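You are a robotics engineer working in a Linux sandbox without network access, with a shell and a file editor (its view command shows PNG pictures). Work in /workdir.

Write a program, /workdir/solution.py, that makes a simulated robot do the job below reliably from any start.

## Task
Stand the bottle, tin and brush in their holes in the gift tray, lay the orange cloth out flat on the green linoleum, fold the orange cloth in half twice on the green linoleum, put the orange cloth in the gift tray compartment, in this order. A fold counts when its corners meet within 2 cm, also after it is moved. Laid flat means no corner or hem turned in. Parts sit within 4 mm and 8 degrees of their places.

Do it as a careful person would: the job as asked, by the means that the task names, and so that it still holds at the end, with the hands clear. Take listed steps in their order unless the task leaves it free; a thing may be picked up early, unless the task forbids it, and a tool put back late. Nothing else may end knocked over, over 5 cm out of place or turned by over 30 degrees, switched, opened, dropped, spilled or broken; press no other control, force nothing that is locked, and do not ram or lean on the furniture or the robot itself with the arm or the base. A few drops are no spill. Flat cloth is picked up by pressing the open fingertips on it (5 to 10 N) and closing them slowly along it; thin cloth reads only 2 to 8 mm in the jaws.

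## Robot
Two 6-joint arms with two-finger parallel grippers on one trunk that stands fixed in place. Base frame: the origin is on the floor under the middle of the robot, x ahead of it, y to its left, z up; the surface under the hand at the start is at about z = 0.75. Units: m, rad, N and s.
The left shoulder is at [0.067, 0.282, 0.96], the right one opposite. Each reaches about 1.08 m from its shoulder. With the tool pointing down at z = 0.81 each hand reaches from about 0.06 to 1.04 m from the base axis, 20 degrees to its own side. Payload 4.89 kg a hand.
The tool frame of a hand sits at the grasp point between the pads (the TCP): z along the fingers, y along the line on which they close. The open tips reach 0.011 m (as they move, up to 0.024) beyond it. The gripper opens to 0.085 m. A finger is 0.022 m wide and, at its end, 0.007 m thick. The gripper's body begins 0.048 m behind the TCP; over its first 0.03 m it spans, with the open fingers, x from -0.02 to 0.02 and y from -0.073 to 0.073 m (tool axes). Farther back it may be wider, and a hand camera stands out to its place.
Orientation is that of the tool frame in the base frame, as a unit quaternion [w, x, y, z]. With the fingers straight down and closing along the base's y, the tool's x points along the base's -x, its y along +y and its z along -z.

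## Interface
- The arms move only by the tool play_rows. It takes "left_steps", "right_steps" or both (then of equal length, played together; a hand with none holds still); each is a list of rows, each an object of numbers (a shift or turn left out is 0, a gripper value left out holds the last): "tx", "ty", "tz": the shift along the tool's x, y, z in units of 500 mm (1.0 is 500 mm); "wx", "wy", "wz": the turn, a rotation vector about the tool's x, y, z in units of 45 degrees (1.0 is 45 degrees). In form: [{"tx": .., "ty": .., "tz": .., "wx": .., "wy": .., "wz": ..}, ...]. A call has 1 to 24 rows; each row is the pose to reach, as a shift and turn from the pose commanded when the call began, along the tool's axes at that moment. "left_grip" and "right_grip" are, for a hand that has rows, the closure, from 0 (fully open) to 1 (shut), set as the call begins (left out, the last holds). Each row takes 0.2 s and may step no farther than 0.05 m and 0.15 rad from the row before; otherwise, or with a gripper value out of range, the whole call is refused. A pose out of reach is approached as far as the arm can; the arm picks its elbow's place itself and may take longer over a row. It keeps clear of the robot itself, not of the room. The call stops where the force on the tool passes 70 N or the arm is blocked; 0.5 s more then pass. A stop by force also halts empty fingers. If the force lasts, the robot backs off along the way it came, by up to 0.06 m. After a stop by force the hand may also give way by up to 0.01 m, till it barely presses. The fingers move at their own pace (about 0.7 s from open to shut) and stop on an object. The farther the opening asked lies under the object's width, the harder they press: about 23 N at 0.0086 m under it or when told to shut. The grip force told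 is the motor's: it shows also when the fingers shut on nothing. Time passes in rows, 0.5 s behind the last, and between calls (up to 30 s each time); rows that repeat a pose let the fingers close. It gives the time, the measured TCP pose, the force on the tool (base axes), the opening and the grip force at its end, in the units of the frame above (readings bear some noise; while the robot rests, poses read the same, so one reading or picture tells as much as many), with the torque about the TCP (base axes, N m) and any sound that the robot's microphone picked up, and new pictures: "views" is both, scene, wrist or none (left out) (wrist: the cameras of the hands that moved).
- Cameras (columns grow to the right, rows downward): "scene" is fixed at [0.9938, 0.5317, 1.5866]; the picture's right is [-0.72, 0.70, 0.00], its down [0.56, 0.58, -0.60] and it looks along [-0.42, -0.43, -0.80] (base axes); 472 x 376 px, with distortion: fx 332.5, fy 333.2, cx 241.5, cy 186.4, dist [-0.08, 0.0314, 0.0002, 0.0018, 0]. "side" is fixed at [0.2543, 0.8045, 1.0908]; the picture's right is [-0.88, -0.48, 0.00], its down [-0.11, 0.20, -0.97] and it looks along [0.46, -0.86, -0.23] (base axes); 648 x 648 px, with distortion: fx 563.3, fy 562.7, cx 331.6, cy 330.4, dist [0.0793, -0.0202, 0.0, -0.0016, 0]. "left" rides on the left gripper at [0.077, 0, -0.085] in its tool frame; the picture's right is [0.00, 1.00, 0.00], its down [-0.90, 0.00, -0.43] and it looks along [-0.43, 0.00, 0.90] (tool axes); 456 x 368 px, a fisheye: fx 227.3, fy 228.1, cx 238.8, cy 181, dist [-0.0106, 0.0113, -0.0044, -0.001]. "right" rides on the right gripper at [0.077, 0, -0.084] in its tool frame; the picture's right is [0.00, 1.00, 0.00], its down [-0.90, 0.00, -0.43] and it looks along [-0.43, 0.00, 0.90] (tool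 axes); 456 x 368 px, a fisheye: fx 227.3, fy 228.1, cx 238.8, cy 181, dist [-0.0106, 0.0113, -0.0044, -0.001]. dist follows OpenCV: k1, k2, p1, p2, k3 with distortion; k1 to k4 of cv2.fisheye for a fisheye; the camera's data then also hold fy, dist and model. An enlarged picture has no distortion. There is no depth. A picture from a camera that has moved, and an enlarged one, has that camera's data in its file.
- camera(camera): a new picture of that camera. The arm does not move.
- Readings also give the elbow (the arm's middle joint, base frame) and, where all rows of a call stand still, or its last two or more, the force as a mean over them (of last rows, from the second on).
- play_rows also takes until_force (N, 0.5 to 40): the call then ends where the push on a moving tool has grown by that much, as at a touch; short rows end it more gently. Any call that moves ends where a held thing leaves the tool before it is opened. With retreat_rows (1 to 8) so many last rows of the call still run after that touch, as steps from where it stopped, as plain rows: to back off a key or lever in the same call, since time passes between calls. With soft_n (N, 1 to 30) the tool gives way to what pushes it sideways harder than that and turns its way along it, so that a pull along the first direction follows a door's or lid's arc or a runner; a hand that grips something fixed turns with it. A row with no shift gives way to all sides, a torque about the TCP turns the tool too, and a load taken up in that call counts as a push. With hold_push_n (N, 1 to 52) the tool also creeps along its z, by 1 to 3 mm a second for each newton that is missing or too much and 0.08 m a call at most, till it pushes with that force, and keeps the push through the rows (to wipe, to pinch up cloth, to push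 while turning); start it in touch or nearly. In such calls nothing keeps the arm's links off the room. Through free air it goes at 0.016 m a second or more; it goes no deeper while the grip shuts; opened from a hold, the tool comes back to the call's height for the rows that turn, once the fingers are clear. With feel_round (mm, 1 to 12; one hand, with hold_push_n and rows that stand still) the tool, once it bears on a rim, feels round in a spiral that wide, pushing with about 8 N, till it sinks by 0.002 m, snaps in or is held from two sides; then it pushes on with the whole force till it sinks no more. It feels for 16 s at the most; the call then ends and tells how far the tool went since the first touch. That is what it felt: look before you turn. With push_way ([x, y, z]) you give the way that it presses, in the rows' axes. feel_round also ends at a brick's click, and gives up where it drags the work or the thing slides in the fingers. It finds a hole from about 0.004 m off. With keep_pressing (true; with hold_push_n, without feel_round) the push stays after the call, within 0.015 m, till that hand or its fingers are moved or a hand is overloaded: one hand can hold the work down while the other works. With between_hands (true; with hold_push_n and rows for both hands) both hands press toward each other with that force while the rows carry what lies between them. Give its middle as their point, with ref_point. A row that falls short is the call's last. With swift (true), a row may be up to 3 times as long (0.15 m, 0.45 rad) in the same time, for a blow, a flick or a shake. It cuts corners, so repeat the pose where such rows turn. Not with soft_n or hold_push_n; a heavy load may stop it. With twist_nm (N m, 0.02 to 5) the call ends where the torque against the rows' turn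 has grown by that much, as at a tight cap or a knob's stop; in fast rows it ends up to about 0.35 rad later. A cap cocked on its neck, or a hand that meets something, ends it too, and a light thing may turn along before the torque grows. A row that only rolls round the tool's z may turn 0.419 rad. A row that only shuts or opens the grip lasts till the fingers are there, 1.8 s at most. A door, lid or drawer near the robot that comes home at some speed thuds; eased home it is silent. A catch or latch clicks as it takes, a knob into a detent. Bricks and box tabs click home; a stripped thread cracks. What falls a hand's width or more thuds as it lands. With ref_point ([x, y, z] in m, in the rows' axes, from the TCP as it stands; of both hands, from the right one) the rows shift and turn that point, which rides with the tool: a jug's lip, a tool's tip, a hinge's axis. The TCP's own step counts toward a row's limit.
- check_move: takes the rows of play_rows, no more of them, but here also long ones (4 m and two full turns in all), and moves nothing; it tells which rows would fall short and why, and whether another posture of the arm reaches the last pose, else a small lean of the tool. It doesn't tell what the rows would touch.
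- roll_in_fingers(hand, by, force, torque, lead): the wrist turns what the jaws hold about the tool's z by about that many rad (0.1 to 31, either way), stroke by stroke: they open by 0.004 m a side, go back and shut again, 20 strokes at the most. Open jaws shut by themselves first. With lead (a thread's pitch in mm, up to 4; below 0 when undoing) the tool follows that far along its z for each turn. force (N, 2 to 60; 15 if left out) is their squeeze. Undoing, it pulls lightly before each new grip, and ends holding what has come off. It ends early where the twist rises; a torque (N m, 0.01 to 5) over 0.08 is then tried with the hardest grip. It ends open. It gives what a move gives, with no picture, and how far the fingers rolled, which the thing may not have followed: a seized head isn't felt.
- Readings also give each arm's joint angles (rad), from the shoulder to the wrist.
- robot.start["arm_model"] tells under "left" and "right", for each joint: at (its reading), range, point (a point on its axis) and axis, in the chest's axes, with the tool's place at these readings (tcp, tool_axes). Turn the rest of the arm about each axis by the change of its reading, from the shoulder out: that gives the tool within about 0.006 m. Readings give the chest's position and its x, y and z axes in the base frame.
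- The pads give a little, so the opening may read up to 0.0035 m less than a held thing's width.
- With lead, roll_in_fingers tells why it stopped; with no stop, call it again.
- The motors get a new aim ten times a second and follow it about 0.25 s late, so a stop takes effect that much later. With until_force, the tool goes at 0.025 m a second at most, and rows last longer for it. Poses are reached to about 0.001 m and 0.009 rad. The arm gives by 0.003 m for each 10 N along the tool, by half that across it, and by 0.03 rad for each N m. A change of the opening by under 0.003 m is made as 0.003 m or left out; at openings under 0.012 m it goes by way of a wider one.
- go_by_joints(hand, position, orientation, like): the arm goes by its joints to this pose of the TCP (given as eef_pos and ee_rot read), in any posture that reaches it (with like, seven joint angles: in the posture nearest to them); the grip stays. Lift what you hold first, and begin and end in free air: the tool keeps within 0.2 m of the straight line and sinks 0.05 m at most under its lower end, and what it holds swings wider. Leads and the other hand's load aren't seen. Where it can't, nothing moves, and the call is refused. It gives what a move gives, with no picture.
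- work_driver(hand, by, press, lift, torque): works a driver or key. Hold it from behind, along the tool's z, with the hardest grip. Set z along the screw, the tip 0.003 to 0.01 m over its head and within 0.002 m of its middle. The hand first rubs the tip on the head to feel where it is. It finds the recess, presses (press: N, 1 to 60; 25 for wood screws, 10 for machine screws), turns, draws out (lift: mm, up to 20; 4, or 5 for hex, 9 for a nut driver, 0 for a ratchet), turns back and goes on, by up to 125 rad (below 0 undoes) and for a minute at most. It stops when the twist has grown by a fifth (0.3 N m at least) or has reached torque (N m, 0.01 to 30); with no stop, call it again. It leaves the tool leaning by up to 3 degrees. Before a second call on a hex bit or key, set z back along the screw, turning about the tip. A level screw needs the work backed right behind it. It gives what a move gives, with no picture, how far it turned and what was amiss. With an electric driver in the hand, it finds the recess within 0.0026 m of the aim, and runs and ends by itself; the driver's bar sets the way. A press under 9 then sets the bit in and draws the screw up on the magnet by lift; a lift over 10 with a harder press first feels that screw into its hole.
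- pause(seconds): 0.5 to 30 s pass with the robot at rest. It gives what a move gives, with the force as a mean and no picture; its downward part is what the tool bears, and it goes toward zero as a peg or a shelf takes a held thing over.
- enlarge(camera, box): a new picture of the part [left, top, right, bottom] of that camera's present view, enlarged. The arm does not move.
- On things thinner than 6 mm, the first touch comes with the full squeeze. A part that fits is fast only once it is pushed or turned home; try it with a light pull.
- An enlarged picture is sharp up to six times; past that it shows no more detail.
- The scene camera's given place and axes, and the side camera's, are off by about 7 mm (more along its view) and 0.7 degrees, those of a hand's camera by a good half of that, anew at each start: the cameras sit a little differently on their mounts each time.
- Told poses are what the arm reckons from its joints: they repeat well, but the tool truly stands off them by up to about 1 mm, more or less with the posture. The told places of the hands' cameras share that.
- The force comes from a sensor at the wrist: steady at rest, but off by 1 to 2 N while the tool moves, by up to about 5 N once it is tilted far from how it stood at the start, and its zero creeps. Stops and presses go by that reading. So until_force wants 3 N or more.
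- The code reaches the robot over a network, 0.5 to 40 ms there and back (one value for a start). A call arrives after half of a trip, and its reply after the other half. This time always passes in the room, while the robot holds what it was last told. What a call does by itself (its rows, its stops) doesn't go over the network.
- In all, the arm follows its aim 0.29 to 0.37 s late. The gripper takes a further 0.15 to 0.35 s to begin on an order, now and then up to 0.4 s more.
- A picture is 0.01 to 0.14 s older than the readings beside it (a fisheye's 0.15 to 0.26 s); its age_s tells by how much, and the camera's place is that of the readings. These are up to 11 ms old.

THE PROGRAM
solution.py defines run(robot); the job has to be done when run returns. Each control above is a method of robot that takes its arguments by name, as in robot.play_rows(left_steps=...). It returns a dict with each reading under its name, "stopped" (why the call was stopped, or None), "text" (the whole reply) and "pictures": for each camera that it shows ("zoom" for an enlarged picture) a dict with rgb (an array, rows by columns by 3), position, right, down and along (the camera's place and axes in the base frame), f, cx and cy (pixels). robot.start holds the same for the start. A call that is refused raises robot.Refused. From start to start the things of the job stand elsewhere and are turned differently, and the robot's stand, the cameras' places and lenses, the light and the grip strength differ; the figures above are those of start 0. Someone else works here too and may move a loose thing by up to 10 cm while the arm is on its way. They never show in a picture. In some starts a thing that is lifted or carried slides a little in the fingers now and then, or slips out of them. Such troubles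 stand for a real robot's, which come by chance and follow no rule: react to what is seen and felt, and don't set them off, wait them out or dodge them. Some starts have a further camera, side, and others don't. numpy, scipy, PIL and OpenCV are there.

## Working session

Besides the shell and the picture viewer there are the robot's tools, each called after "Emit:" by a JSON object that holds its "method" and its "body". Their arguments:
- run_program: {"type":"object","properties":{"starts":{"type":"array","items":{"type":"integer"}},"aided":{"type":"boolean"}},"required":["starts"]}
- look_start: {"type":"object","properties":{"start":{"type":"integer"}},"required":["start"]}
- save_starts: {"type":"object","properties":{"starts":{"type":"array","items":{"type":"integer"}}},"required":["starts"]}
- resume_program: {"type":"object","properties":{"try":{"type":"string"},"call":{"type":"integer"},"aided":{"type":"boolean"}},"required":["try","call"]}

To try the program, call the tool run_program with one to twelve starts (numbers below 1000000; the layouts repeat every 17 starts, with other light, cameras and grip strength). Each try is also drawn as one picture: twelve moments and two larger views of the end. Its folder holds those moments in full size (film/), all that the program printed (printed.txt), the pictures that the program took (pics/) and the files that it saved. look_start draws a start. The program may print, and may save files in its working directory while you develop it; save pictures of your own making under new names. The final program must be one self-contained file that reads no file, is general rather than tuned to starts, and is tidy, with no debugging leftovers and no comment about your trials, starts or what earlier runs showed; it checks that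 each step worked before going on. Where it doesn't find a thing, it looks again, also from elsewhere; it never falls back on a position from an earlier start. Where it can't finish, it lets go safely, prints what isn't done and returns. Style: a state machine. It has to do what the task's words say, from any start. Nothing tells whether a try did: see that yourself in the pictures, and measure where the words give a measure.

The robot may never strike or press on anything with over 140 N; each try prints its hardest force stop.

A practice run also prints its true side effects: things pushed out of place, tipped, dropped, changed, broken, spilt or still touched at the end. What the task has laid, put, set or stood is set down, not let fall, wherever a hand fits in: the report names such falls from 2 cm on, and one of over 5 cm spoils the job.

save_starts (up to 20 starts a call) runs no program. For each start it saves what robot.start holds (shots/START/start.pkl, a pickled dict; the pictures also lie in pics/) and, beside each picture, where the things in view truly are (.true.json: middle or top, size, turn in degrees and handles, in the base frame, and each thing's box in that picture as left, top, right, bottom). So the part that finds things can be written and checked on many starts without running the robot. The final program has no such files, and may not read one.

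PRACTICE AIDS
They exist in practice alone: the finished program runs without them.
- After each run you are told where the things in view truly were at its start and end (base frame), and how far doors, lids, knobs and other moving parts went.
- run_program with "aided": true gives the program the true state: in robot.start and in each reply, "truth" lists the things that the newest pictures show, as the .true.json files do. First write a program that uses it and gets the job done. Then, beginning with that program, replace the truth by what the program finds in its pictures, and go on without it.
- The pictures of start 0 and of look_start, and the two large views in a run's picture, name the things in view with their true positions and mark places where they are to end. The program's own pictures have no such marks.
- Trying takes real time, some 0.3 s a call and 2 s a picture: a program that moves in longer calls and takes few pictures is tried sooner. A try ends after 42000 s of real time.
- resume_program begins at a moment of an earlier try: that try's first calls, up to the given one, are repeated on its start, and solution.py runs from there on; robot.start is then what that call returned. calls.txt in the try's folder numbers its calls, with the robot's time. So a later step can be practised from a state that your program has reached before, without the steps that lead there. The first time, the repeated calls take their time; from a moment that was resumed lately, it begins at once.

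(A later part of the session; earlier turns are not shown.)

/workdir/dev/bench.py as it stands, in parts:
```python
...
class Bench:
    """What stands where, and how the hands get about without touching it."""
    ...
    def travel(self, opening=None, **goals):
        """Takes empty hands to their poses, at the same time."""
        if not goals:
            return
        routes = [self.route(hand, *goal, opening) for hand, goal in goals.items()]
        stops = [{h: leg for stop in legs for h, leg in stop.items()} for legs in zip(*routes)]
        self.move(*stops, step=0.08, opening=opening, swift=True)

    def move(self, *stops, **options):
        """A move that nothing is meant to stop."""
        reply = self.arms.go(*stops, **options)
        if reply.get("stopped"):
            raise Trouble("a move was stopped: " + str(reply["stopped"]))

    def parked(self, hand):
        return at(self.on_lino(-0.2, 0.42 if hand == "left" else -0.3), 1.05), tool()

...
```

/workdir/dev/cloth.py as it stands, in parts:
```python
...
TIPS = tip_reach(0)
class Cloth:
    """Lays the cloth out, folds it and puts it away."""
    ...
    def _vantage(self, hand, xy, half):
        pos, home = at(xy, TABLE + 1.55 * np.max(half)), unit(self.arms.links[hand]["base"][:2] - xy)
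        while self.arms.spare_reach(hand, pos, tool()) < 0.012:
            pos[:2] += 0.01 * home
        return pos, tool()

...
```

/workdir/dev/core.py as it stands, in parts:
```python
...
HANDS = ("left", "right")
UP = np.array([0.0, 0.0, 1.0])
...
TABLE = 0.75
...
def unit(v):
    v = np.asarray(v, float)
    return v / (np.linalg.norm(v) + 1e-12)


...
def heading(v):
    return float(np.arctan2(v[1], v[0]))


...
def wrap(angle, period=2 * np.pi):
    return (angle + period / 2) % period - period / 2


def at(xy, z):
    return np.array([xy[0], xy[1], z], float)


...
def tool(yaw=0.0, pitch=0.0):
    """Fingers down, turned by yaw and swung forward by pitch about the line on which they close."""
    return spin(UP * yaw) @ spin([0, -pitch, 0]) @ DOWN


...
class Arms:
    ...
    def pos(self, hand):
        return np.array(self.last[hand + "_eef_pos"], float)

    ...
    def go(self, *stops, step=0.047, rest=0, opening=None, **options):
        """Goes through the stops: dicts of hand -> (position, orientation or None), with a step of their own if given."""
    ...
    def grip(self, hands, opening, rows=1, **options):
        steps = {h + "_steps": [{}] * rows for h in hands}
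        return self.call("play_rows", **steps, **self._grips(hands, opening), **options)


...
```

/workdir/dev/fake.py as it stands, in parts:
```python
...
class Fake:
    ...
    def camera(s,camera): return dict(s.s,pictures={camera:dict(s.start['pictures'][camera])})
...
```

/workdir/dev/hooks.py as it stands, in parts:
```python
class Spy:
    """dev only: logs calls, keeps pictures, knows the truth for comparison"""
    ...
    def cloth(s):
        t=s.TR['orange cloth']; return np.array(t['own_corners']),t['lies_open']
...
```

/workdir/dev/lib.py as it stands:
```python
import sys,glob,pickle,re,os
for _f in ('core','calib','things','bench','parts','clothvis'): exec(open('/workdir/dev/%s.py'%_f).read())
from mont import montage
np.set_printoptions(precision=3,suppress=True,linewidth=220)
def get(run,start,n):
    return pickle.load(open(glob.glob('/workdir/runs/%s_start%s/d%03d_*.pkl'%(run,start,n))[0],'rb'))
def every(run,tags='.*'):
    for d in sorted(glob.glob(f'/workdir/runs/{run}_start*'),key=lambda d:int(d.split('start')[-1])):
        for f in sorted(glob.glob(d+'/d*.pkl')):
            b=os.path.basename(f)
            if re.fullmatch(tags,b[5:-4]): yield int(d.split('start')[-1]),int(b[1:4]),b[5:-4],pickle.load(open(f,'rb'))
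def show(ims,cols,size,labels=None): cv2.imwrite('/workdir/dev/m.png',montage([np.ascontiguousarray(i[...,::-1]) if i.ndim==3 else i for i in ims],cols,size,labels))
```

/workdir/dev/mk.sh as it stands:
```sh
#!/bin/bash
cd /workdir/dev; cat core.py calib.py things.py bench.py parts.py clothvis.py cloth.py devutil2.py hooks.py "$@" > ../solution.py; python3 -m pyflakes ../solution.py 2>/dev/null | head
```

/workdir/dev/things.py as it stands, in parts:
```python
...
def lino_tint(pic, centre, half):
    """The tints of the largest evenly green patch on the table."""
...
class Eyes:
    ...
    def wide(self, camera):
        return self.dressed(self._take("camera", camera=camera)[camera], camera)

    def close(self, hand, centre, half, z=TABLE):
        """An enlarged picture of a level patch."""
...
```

View /workdir/dev/m.png

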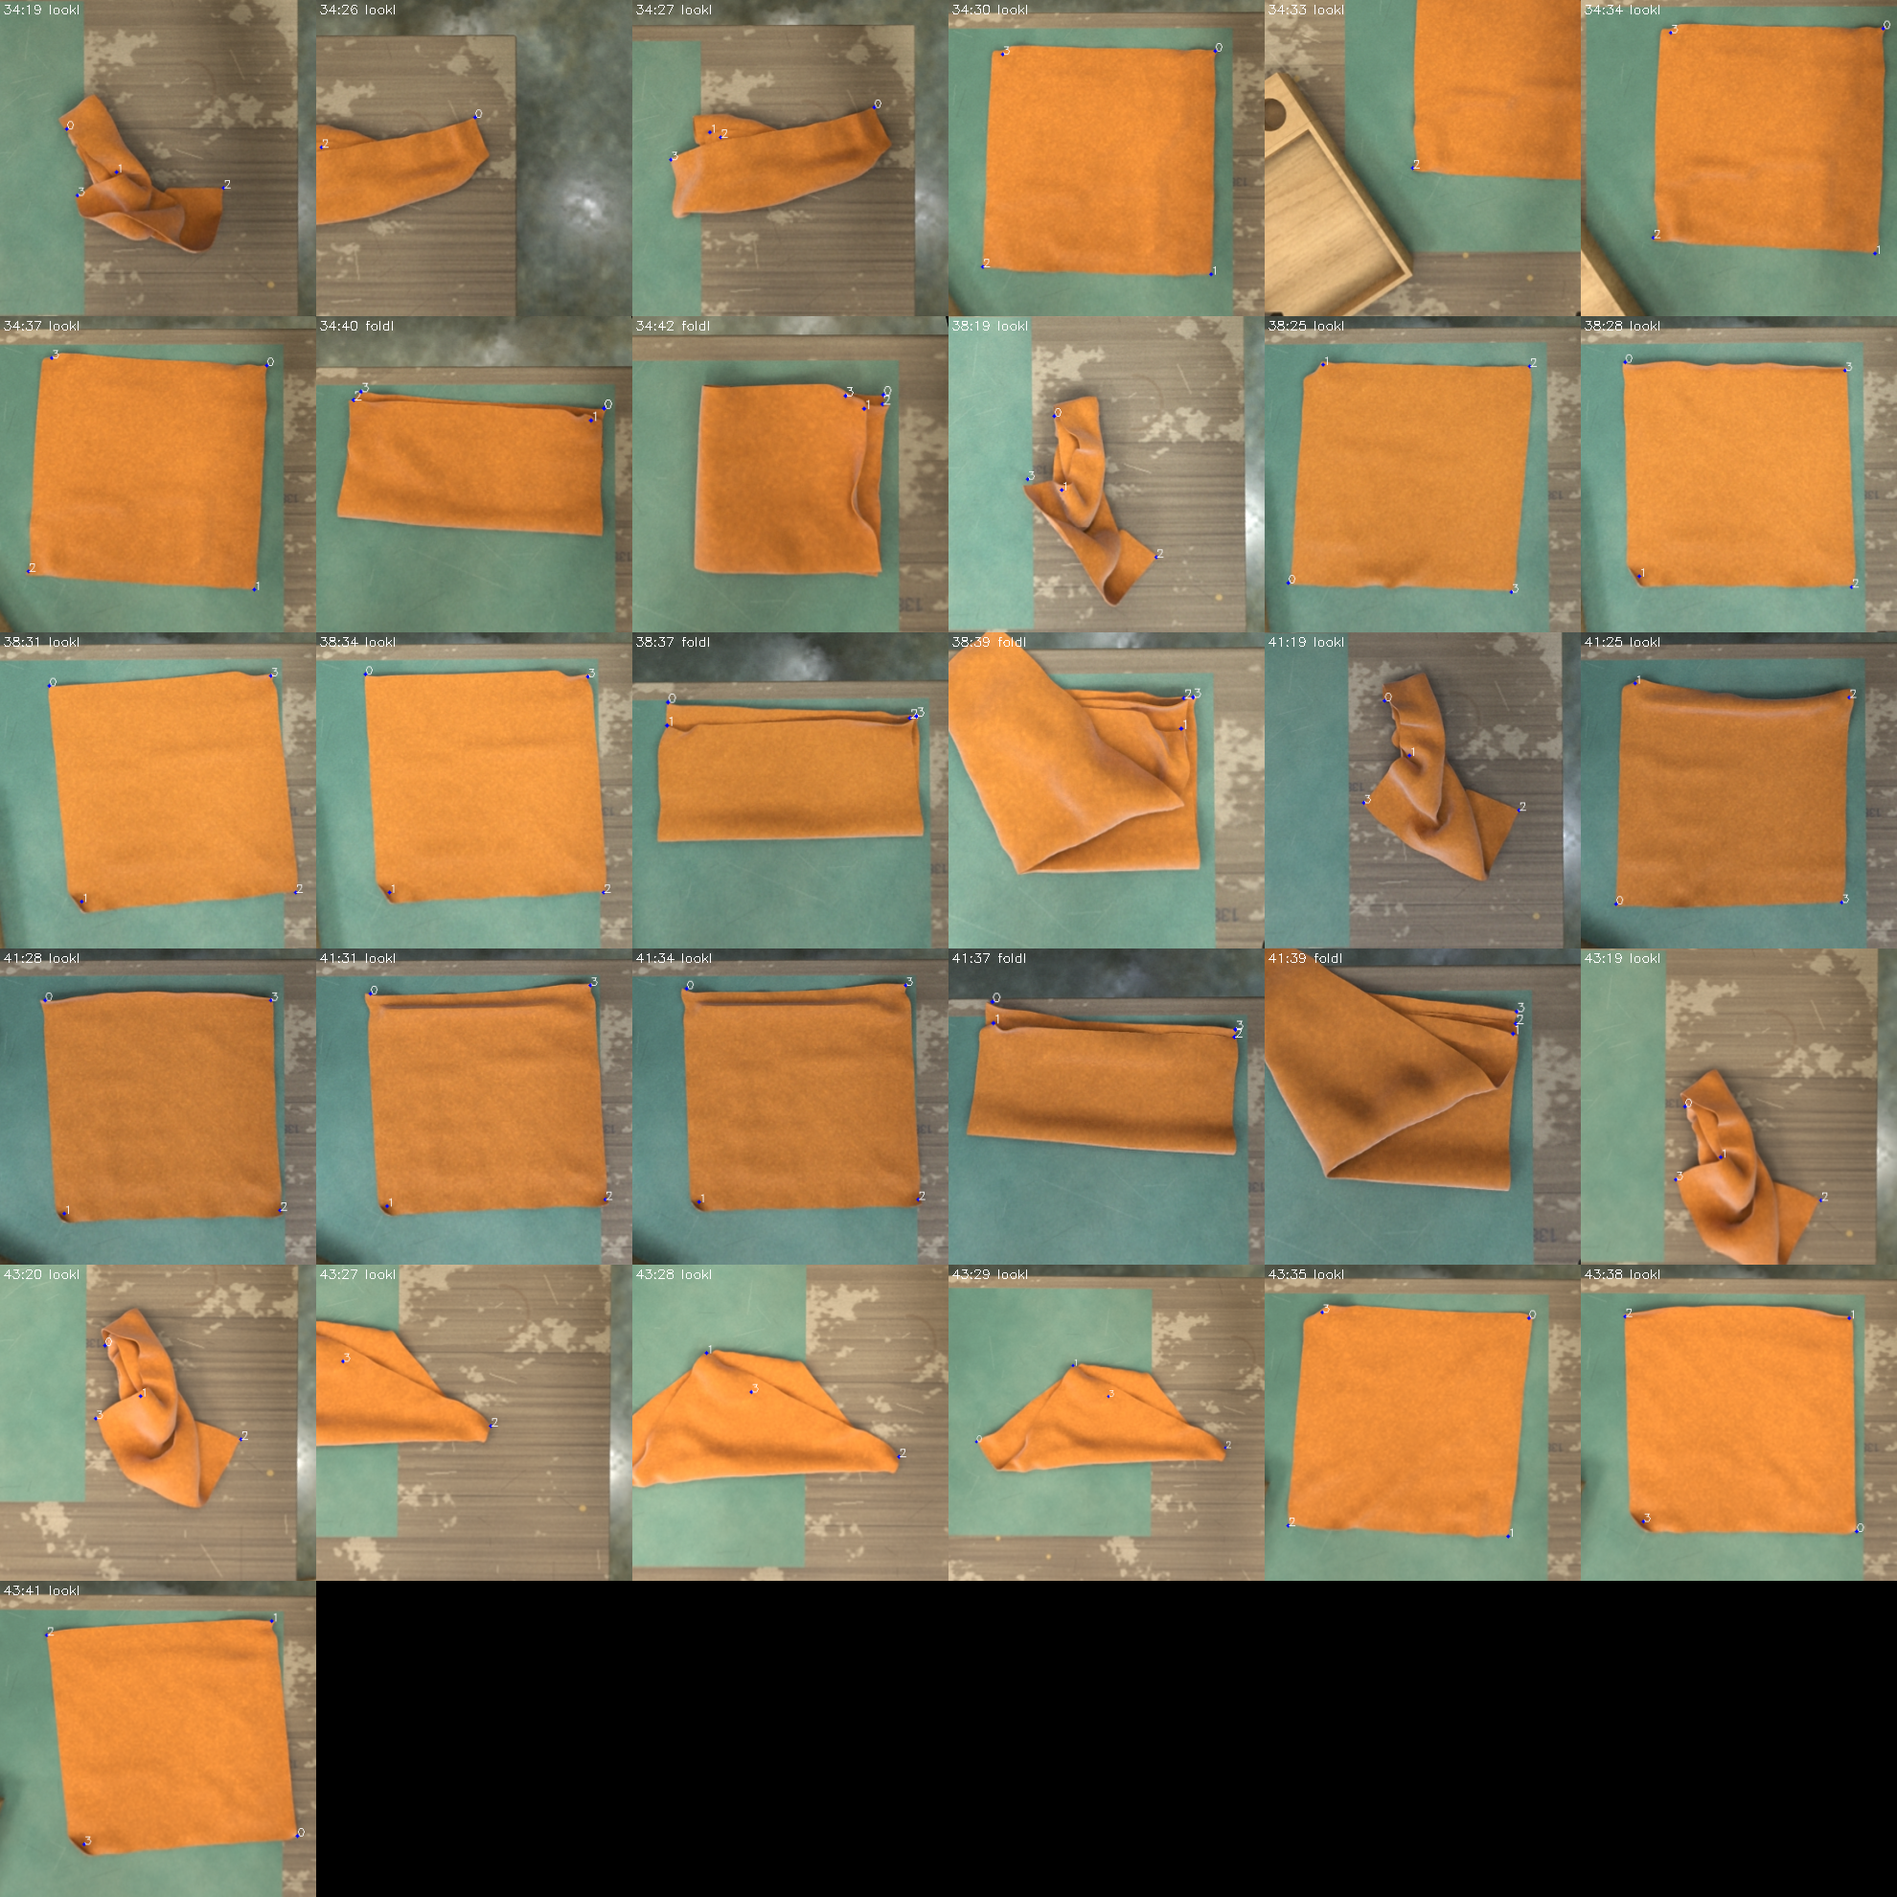

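```bash
cd /workdir; export PYTHONPATH=$PYTHONPATH:/workdir/dev:/workdir; python3 dev/v.py 010 '.*gap.' 200 10 34,38,41,43,45; for s in 34 38 41 43 45; do echo $s; grep -E "^(truth|report|> (lay|fold|trail|spread|drape))" runs/010_start$s/log.txt | sed 's/np.float64//g' | python3 -c "
import sys,re
o=[]
for l in sys.stdin:
    if l.startswith('truth'):
        a=eval(l[6:l.index(']]')+2]); o.append('z'+','.join('%d'%round(p[2]*1000-750) for p in a))
    elif l.startswith('>'): o.append(l[2:].strip().replace(' ',''))
print(' '.join(o))"; done
```

```text
62
34
z1,1,1,10 trail#19 z22,4,1,2 trail#21 z1,1,12,1 trail#23 z19,25,1,1 z3,24,1,1 z3,24,1,1 lay_again#27 drape#29 z11,1,1,1 lay_again#30 z11,1,7,1 z11,1,7,1 lay_again#34 drape#36 z11,1,7,1 fold_first#37 z8,13,12,1 fold_second#40 z8,12,18,31
38
z1,1,1,30 trail#19 z1,1,20,1 spread#21 z1,1,21,1 drape#24 z2,1,1,1 lay_again#25 drape#27 z12,17,1,14 lay_again#28 drape#30 z3,17,2,14 lay_again#31 drape#33 z5,17,3,14 fold_first#34 z5,3,14,13 fold_second#37 z-5,14,13,12
41
z1,1,1,1 trail#19 z2,1,20,1 spread#21 z2,1,21,1 drape#24 z2,1,7,1 lay_again#25 drape#27 z15,12,11,14 lay_again#28 drape#30 z17,12,11,12 lay_again#31 drape#33 z16,12,11,11 fold_first#34 z15,3,3,11 fold_second#37 z-15,15,3,10
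43
z1,1,1,1 z1,1,1,1 trail#20 z1,11,20,2 spread#22 z3,1,19,1 spread#24 z1,7,20,1 z1,7,2,1 z1,7,2,1 z1,7,2,1 trail#29 z20,1,1,1 spread#31 z21,2,1,1 drape#34 z12,1,1,1 lay_again#35 drape#37 z1,14,13,17 lay_again#38 drape#40 z1,11,10,17 fold_first#41
45
z1,1,1,2 trail#19 z1,9,3,1 trail#21 z2,9,1,1 z2,9,1,1 z2,9,1,1 lay_again#25 drape#27 z2,1,5,1 z2,1,5,1 trail#29 z1,23,24,1 spread#31 z1,1,24,12 drape#34 z2,13,6,12 lay_again#35 drape#37 z2,13,2,7 fold_first#38
```

View /workdir/dev/m.png

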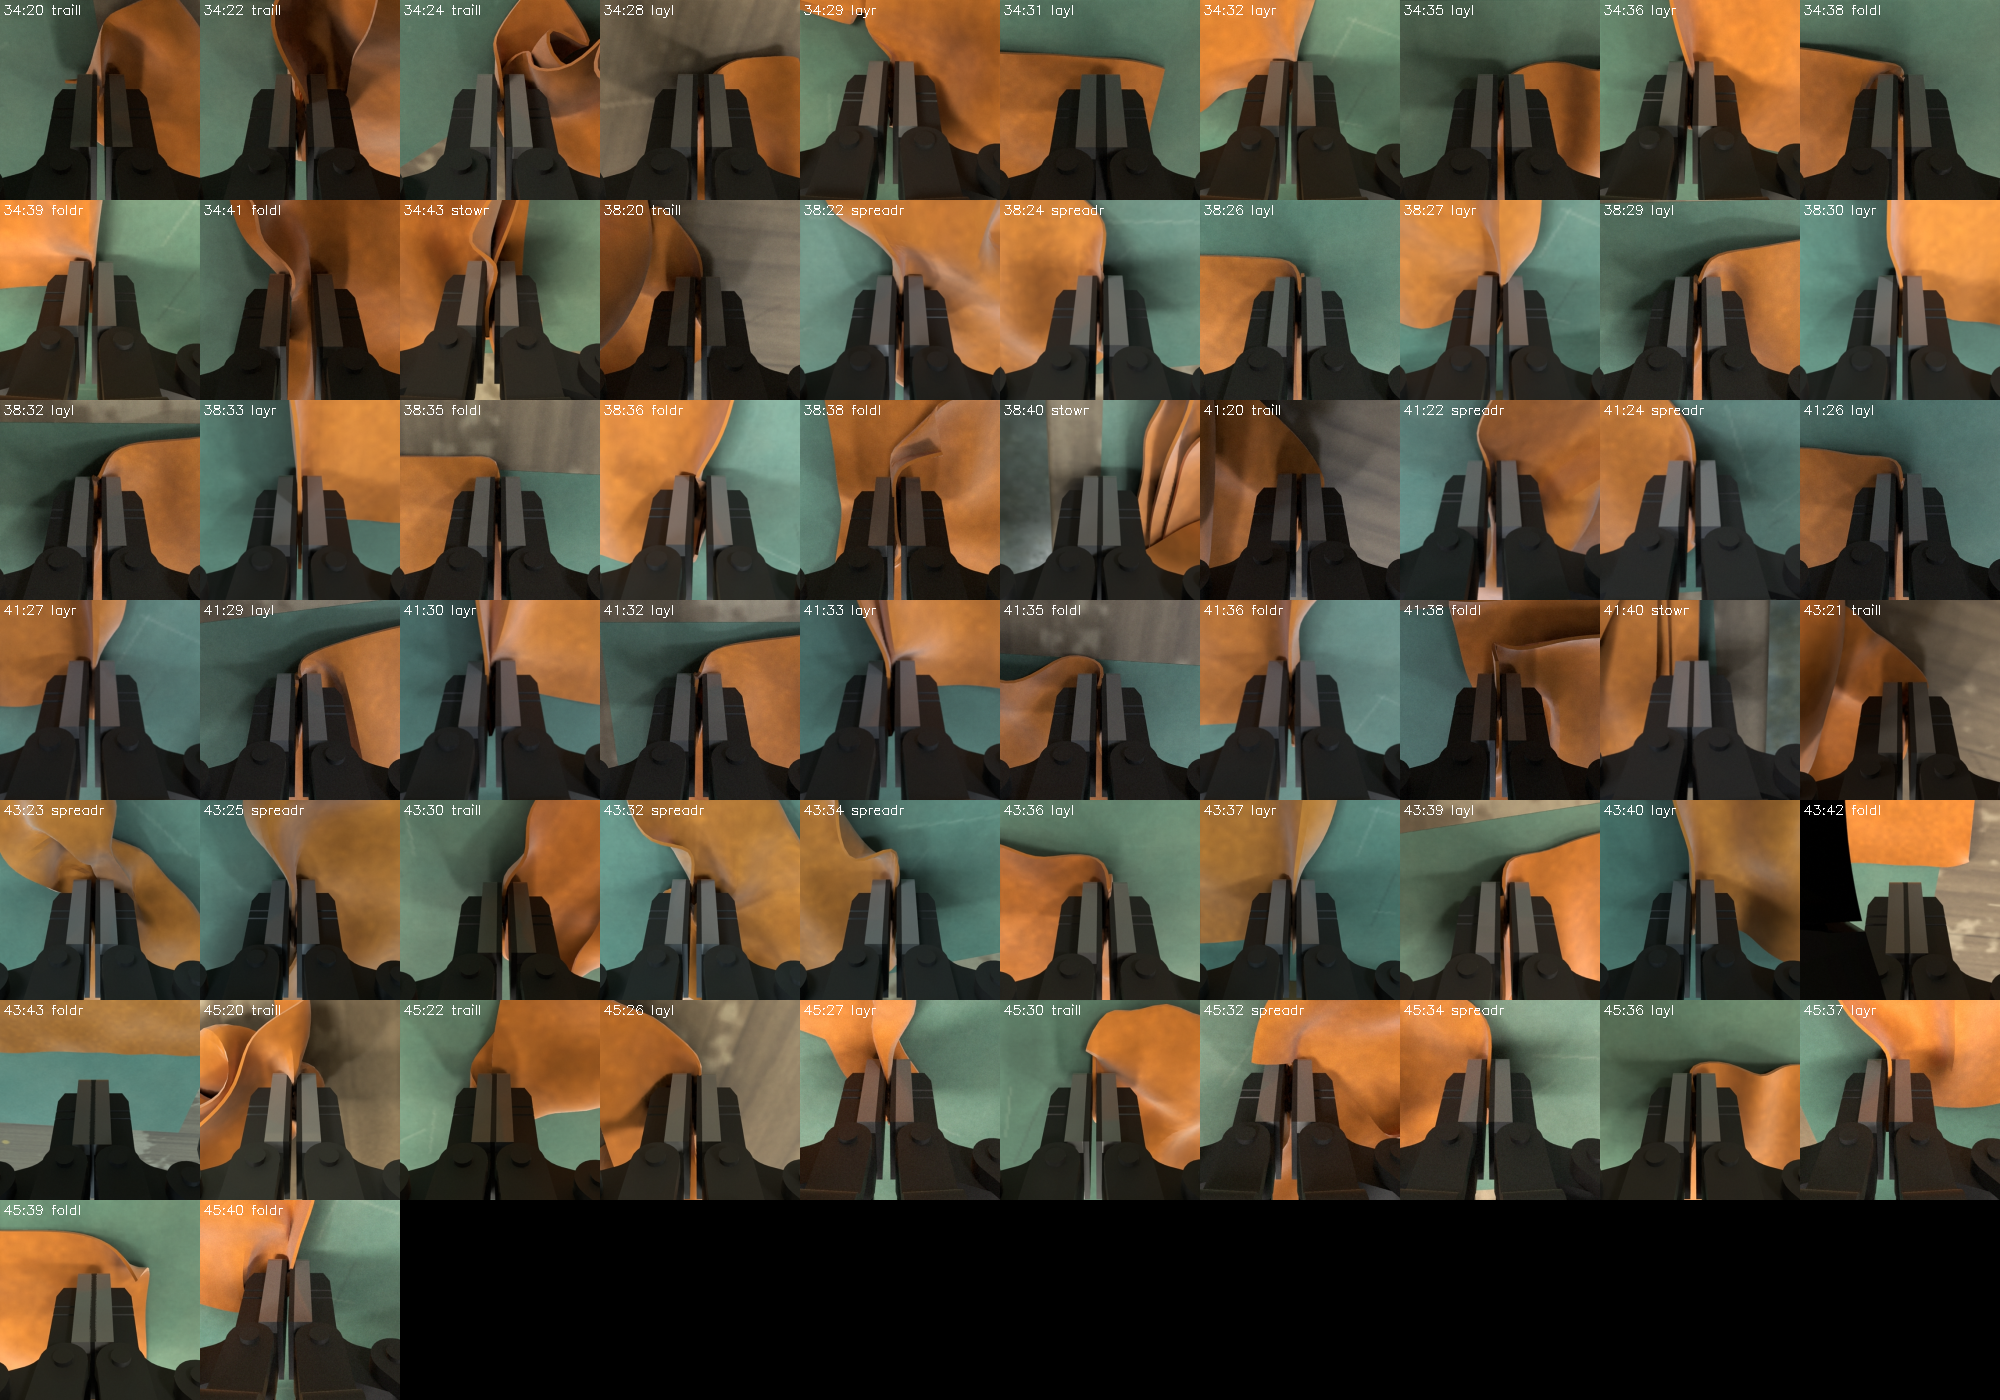

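```bash
cd /workdir; grep -n "enlarge" runs/010_start41/calls.txt | sed -n '7,18p' | cut -c1-120; grep -n -E "^truth" runs/010_start41/log.txt | cut -c1-150; grep -A24 "lay_again #25" runs/010_start41/log.txt | cut -c1-210
cat >> dev/hooks.py <<'E'
def resumed(robot):
    if 'arm_model' not in robot.start: robot.start['arm_model']=_ARM
    robot.start.setdefault('chest position',[0,0,0.96])
    robot.start['pictures']={h:robot.camera(camera=h)['pictures'][h] for h in HANDS}
E
cat > dev/r2.py <<'E'

def run(robot):
    import traceback
    resumed(robot); B=Bench(robot); C=Cloth(B); A=B.arms; S=Spy(robot,B); out=S.out
    B.lino=np.array([0.74,0.12])
    for h in HANDS: B.eyes.tint[h]=lino_tint(B.eyes.wide(h),B.lino,0.19)
    def look(tag):
        S.tag=tag; B.travel(None,left=C._vantage('left',C.place,0.18),right=B.parked('right')); A.grip(['left'],0.085); B.eyes.close('left',C.place,0.18); oc,lo=S.cloth()
        oc=oc[np.argsort([heading(p[:2]-oc[:,:2].mean(0)) for p in oc])]
        print(tag,lo,' '.join('(%d,%d,%d)'%tuple(np.round((p-(0.7,0.15,0.75))*1000)) for p in oc)); return oc
    def iron(h,xy,d,z,press_at,f,rows=2,go_on=0):
        rot=tool(wrap(heading(d)-np.pi/2,np.pi)); P=lambda s,zz:{h:(at(xy+d*s,TABLE+zz+TIPS),rot)}
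        B.travel(0,**P(0.045,0.05)); B.move(P(0.045,z),step=0.02); B.move(P(press_at,z),step=0.01)
        if f: A.grip([h],None,rows,hold_push_n=f)
        A.go({h:(A.pos(h)+UP*0.05,None)})
    try:
        oc=look('a'); c=oc[:,:2].mean(0); D=[unit(c-p[:2]) for p in oc]
        iron('right',oc[0,:2],D[0],0.004,-0.015,0)
        iron('right',oc[1,:2],D[1],0.004,0.006,8)
        iron('left',oc[2,:2],D[2],0.004,-0.004,8)
        iron('left',oc[3,:2],D[3],0.004,0.002,20,8)
        oc=look('b')
        iron('right',oc[0,:2],D[0],0.004,0.002,5)
        iron('right',oc[1,:2],D[1],0.004,0.0,20,8)
        iron('left',oc[2,:2],D[2],0.004,0.018,8)
        oc=look('c')
    except Exception as e:
        print(traceback.format_exc())
E
dev/mk.sh r2.py
```

```text
30:30 27.7 s enlarge
38:38 38.0 s enlarge
42:42 48.0 s enlarge
50:50 58.7 s enlarge
57:57 73.5 s enlarge
65:65 83.0 s enlarge
72:72 100.1 s enlarge
79:79 111.3 s enlarge
80:80 111.3 s enlarge
86:86 124.2 s enlarge
93:93 134.5 s enlarge
94:94 134.6 s enlarge
15:truth [[0.634, 0.353, 0.751], [0.7, 0.383, 0.751], [0.766, 0.515, 0.751], [0.757, 0.328, 0.751]] 0.29 area 0.266
36:truth [[0.721, 0.17, 0.752], [0.666, 0.43, 0.751], [0.683, 0.519, 0.77], [0.731, 0.404, 0.751]] 0.41 area 0.383
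58:truth [[0.79, 0.054, 0.752], [0.636, 0.251, 0.751], [0.795, 0.42, 0.771], [0.704, 0.225, 0.751]] 0.59 area 0.557
82:truth [[0.846, 0.009, 0.752], [0.58, 0.032, 0.751], [0.597, 0.29, 0.757], [0.844, 0.281, 0.751]] 0.91 area 0.904
106:truth [[0.581, 0.021, 0.765], [0.838, 0.044, 0.762], [0.834, 0.304, 0.761], [0.581, 0.293, 0.764]] 0.97 area 0.951
129:truth [[0.573, 0.032, 0.767], [0.829, 0.052, 0.762], [0.821, 0.315, 0.761], [0.563, 0.297, 0.762]] 0.95 area 0.933
153:truth [[0.567, 0.032, 0.766], [0.824, 0.047, 0.762], [0.821, 0.311, 0.761], [0.563, 0.296, 0.761]] 0.94 area 0.932
173:truth [[0.536, 0.034, 0.765], [0.559, 0.035, 0.753], [0.574, 0.295, 0.753], [0.566, 0.296, 0.761]] 0.49 area 0.488
193:truth [[0.504, 0.099, 0.735], [0.583, 0.295, 0.765], [0.575, 0.297, 0.753], [0.566, 0.298, 0.76]] 0.36 area 0.332
> lay_again #25
grasps {'left': (array([0.843, 0.269]), array([-0.999, -0.052])), 'right': (array([0.848, 0.021]), array([-1.   , -0.002]))} (0.026, -1.5707963267948966)
> pinch #25
  103.3 6 {'left_grip': 0.59, 'right_grip': 0.59, 'swift': True} l [0.834 0.269 0.81 ] F[ 0.8 -0.2 -0.1] w34.4 r [0.839 0.019 0.809] F[-0.4 -0.9  0. ] w34.7 
  105.6 3 {} l [0.836 0.27  0.754] F[-0.1  0.1  0.3] w34.4 r [0.839 0.022 0.754] F[-0.1 -0.2  0.6] w34.7 
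  106.7 2 {'hold_push_n': 7} l [0.836 0.269 0.751] F[-0.6  0.3  5.1] w34.7 r [0.84  0.021 0.751] F[ 0.6 -0.2  5.6] w35.3 
  108.5 2 {'left_grip': 0.79, 'right_grip': 0.79, 'hold_push_n': 7} l [0.828 0.269 0.751] F[1.  0.8 6.4] w17.1 r [0.831 0.022 0.751] F[ 1.6 -0.6  5.7] w17.1 
  110.4 2 {'left_grip': 1.0, 'right_grip': 1.0, 'hold_push_n': 7} l [0.819 0.268 0.751] F[ 1.  -1.9  7.5] w2.5 r [0.822 0.022 0.751] F[0.8 0.8 5.9] w2.5 
  111.3 1 {} l [0.818 0.269 0.755] F[-0.4 -1.5 -0.4] w2.5 r [0.822 0.022 0.755] F[-0.2  0.7 -0.3] w2.5 
> drape #27
  114.3 11 {} l [0.884 0.281 1.03 ] F[ 1.7 -0.3 -0.5] w2.5 r [0.884 0.032 1.03 ] F[ 0.   2.4 -2.6] w2.5 
  117.8 14 {} l [0.594 0.282 0.765] F[ 2.7 -2.   0.2] w2.5 r [0.595 0.031 0.764] F[ 0.1  3.4 -1.2] w2.5 
  120.2 1 {'left_grip': 0.81, 'right_grip': 0.81} l [0.594 0.281 0.767] F[1.6 2.4 0.3] w16.5 r [0.595 0.032 0.765] F[ 0.1 -0.9 -1.6] w16.5 
  121.9 5 {} l [0.556 0.283 0.847] F[1.8 1.8 0. ] w16.5 r [0.557 0.031 0.846] F[-0.4 -0.9 -1.8] w16.5 
> look #27
> view #27
  123.9 6 {'left_grip': 0.0, 'right_grip': 0.0, 'swift': True} l [0.709 0.156 1.034] F[ 0.3 -0.5  0.3] w85.1 r [ 0.542 -0.181  1.041] F[-0.1  0.2 -0.6] w85.1 
truth [[0.581, 0.021, 0.765], [0.838, 0.044, 0.762], [0.834, 0.304, 0.761], [0.581, 0.293, 0.764]] 0.97 area 0.951
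   corner [0.582 0.017] flaw 0.4 a89 b0.3 s0.03 r272 err 4.4
   corner [0.578 0.295] flaw 0.9 a98 b1.4 s0.03 r256 err 3.8
   corner [0.841 0.305] flaw 1.3 a90 b2.2 s0.09 r268 err 7.3
   corner [0.848 0.038] flaw 4.1 a100 b3.8 s0.14 r40 err 11.8
report (array([0.267, 0.266, 0.263, 0.279]), np.float64(0.010550289875928494), 0.014802727666399729, [0.4186153495109606, 4.143560813097815, 1.334498875563425, 0.9268922144427219], 0.9513010204081631)
> lay_again #28
grasps {'left': (array([0.576, 0.282]), array([ 0.991, -0.136])), 'right': (array([0.58, 0.03]), array([0.994, 0.105]))} (0.026, -1.5707963267948966)
```

Emit:
{"method": "resume_program", "body": {"try": "010_start41", "call": 86, "aided": true}}

```text
start 41: the program ran to its end; ended at 181 s after 47 calls; force stops 0; side effects: none; picture: runs/011_start41/film.png
truly, at the start (base frame, m): oak gift tray middle [0.848, -0.09, 0.765], turned -27.0 degrees; oil bottle middle [0.595, -0.316, 0.794], turned -176.0 degrees; beeswax tin middle [0.641, -0.081, 0.765], turned -88.0 degrees; wax brush middle [0.591, -0.161, 0.77], turned 24.0 degrees; orange cloth middle [0.714, 0.407, 0.765], its own corners [[0.634, 0.353, 0.751], [0.7, 0.383, 0.751], [0.766, 0.515, 0.751], [0.757, 0.328, 0.751]], 29% lying open; green linoleum top [0.74, 0.12, 0.75], turned -90.0 degrees; gift tray compartment top [0.863, -0.061, 0.755], turned -27.0 degrees; walnut finial middle [0.72, -0.48, 0.993], turned -90.0 degrees; chair spindle middle [0.72, -0.51, 0.904], turned -90.0 degrees; crest rail middle [0.72, -0.54, 0.968], turned -90.0 degrees
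truly, at the end (base frame, m): oak gift tray middle [0.945, -0.146, 0.765], turned -27.0 degrees; oil bottle middle [0.595, -0.316, 0.794], turned -176.0 degrees; beeswax tin middle [0.641, -0.081, 0.765], turned -88.0 degrees; wax brush middle [0.591, -0.161, 0.77], turned 24.0 degrees; orange cloth middle [0.705, 0.164, 0.752], its own corners [[0.574, 0.02, 0.759], [0.838, 0.043, 0.762], [0.836, 0.305, 0.759], [0.572, 0.296, 0.762]], 98% lying open; green linoleum top [0.74, 0.12, 0.75], turned -90.0 degrees; gift tray compartment top [0.959, -0.117, 0.755], turned -27.0 degrees; walnut finial middle [0.72, -0.48, 0.993], turned -90.0 degrees; chair spindle middle [0.72, -0.51, 0.904], turned -90.0 degrees; crest rail middle [0.72, -0.54, 0.968], turned -90.0 degrees; chair spindle middle [0.72, -0.54, 0.904], turned -90.0 degrees; doll chair middle [0.67, -0.54, 0.871], turned -90.0 degrees
a 0.97 (-119,-129,15) (138,-106,12) (134,154,11) (-119,143,14)
b 0.98 (-125,-130,10) (138,-107,12) (136,155,10) (-128,146,12)
c 0.98 (-126,-130,9) (138,-107,12) (136,155,9) (-128,146,12)
```

```bash
cd /workdir; export PYTHONPATH=$PYTHONPATH:/workdir/dev:/workdir; python3 dev/v.py 011 '.*close.' 600 3; grep hold_push runs/011_start41/log.txt | cut -c1-150
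```

```text
3
  137.3 2 {'hold_push_n': 8} r [0.698 0.043 0.799] F[-0.7 -0.1  0.1] w0.0 
  144.3 2 {'hold_push_n': 8} l [0.837 0.306 0.75 ] F[-1.8  0.7  6. ] w0.0 
  152.7 8 {'hold_push_n': 20} l [0.583 0.291 0.75 ] F[ 0.   1.7 13.2] w0.0 
  163.8 2 {'hold_push_n': 5} r [0.577 0.021 0.751] F[-0.1  0.2  1.9] w0.0 
  169.2 8 {'hold_push_n': 20} r [0.677 0.044 0.791] F[ 0.2 -0.4  0.7] w0.0 
  176.3 2 {'hold_push_n': 8} l [0.824 0.292 0.75 ] F[-1.6 -0.4  7.6] w0.0 
```

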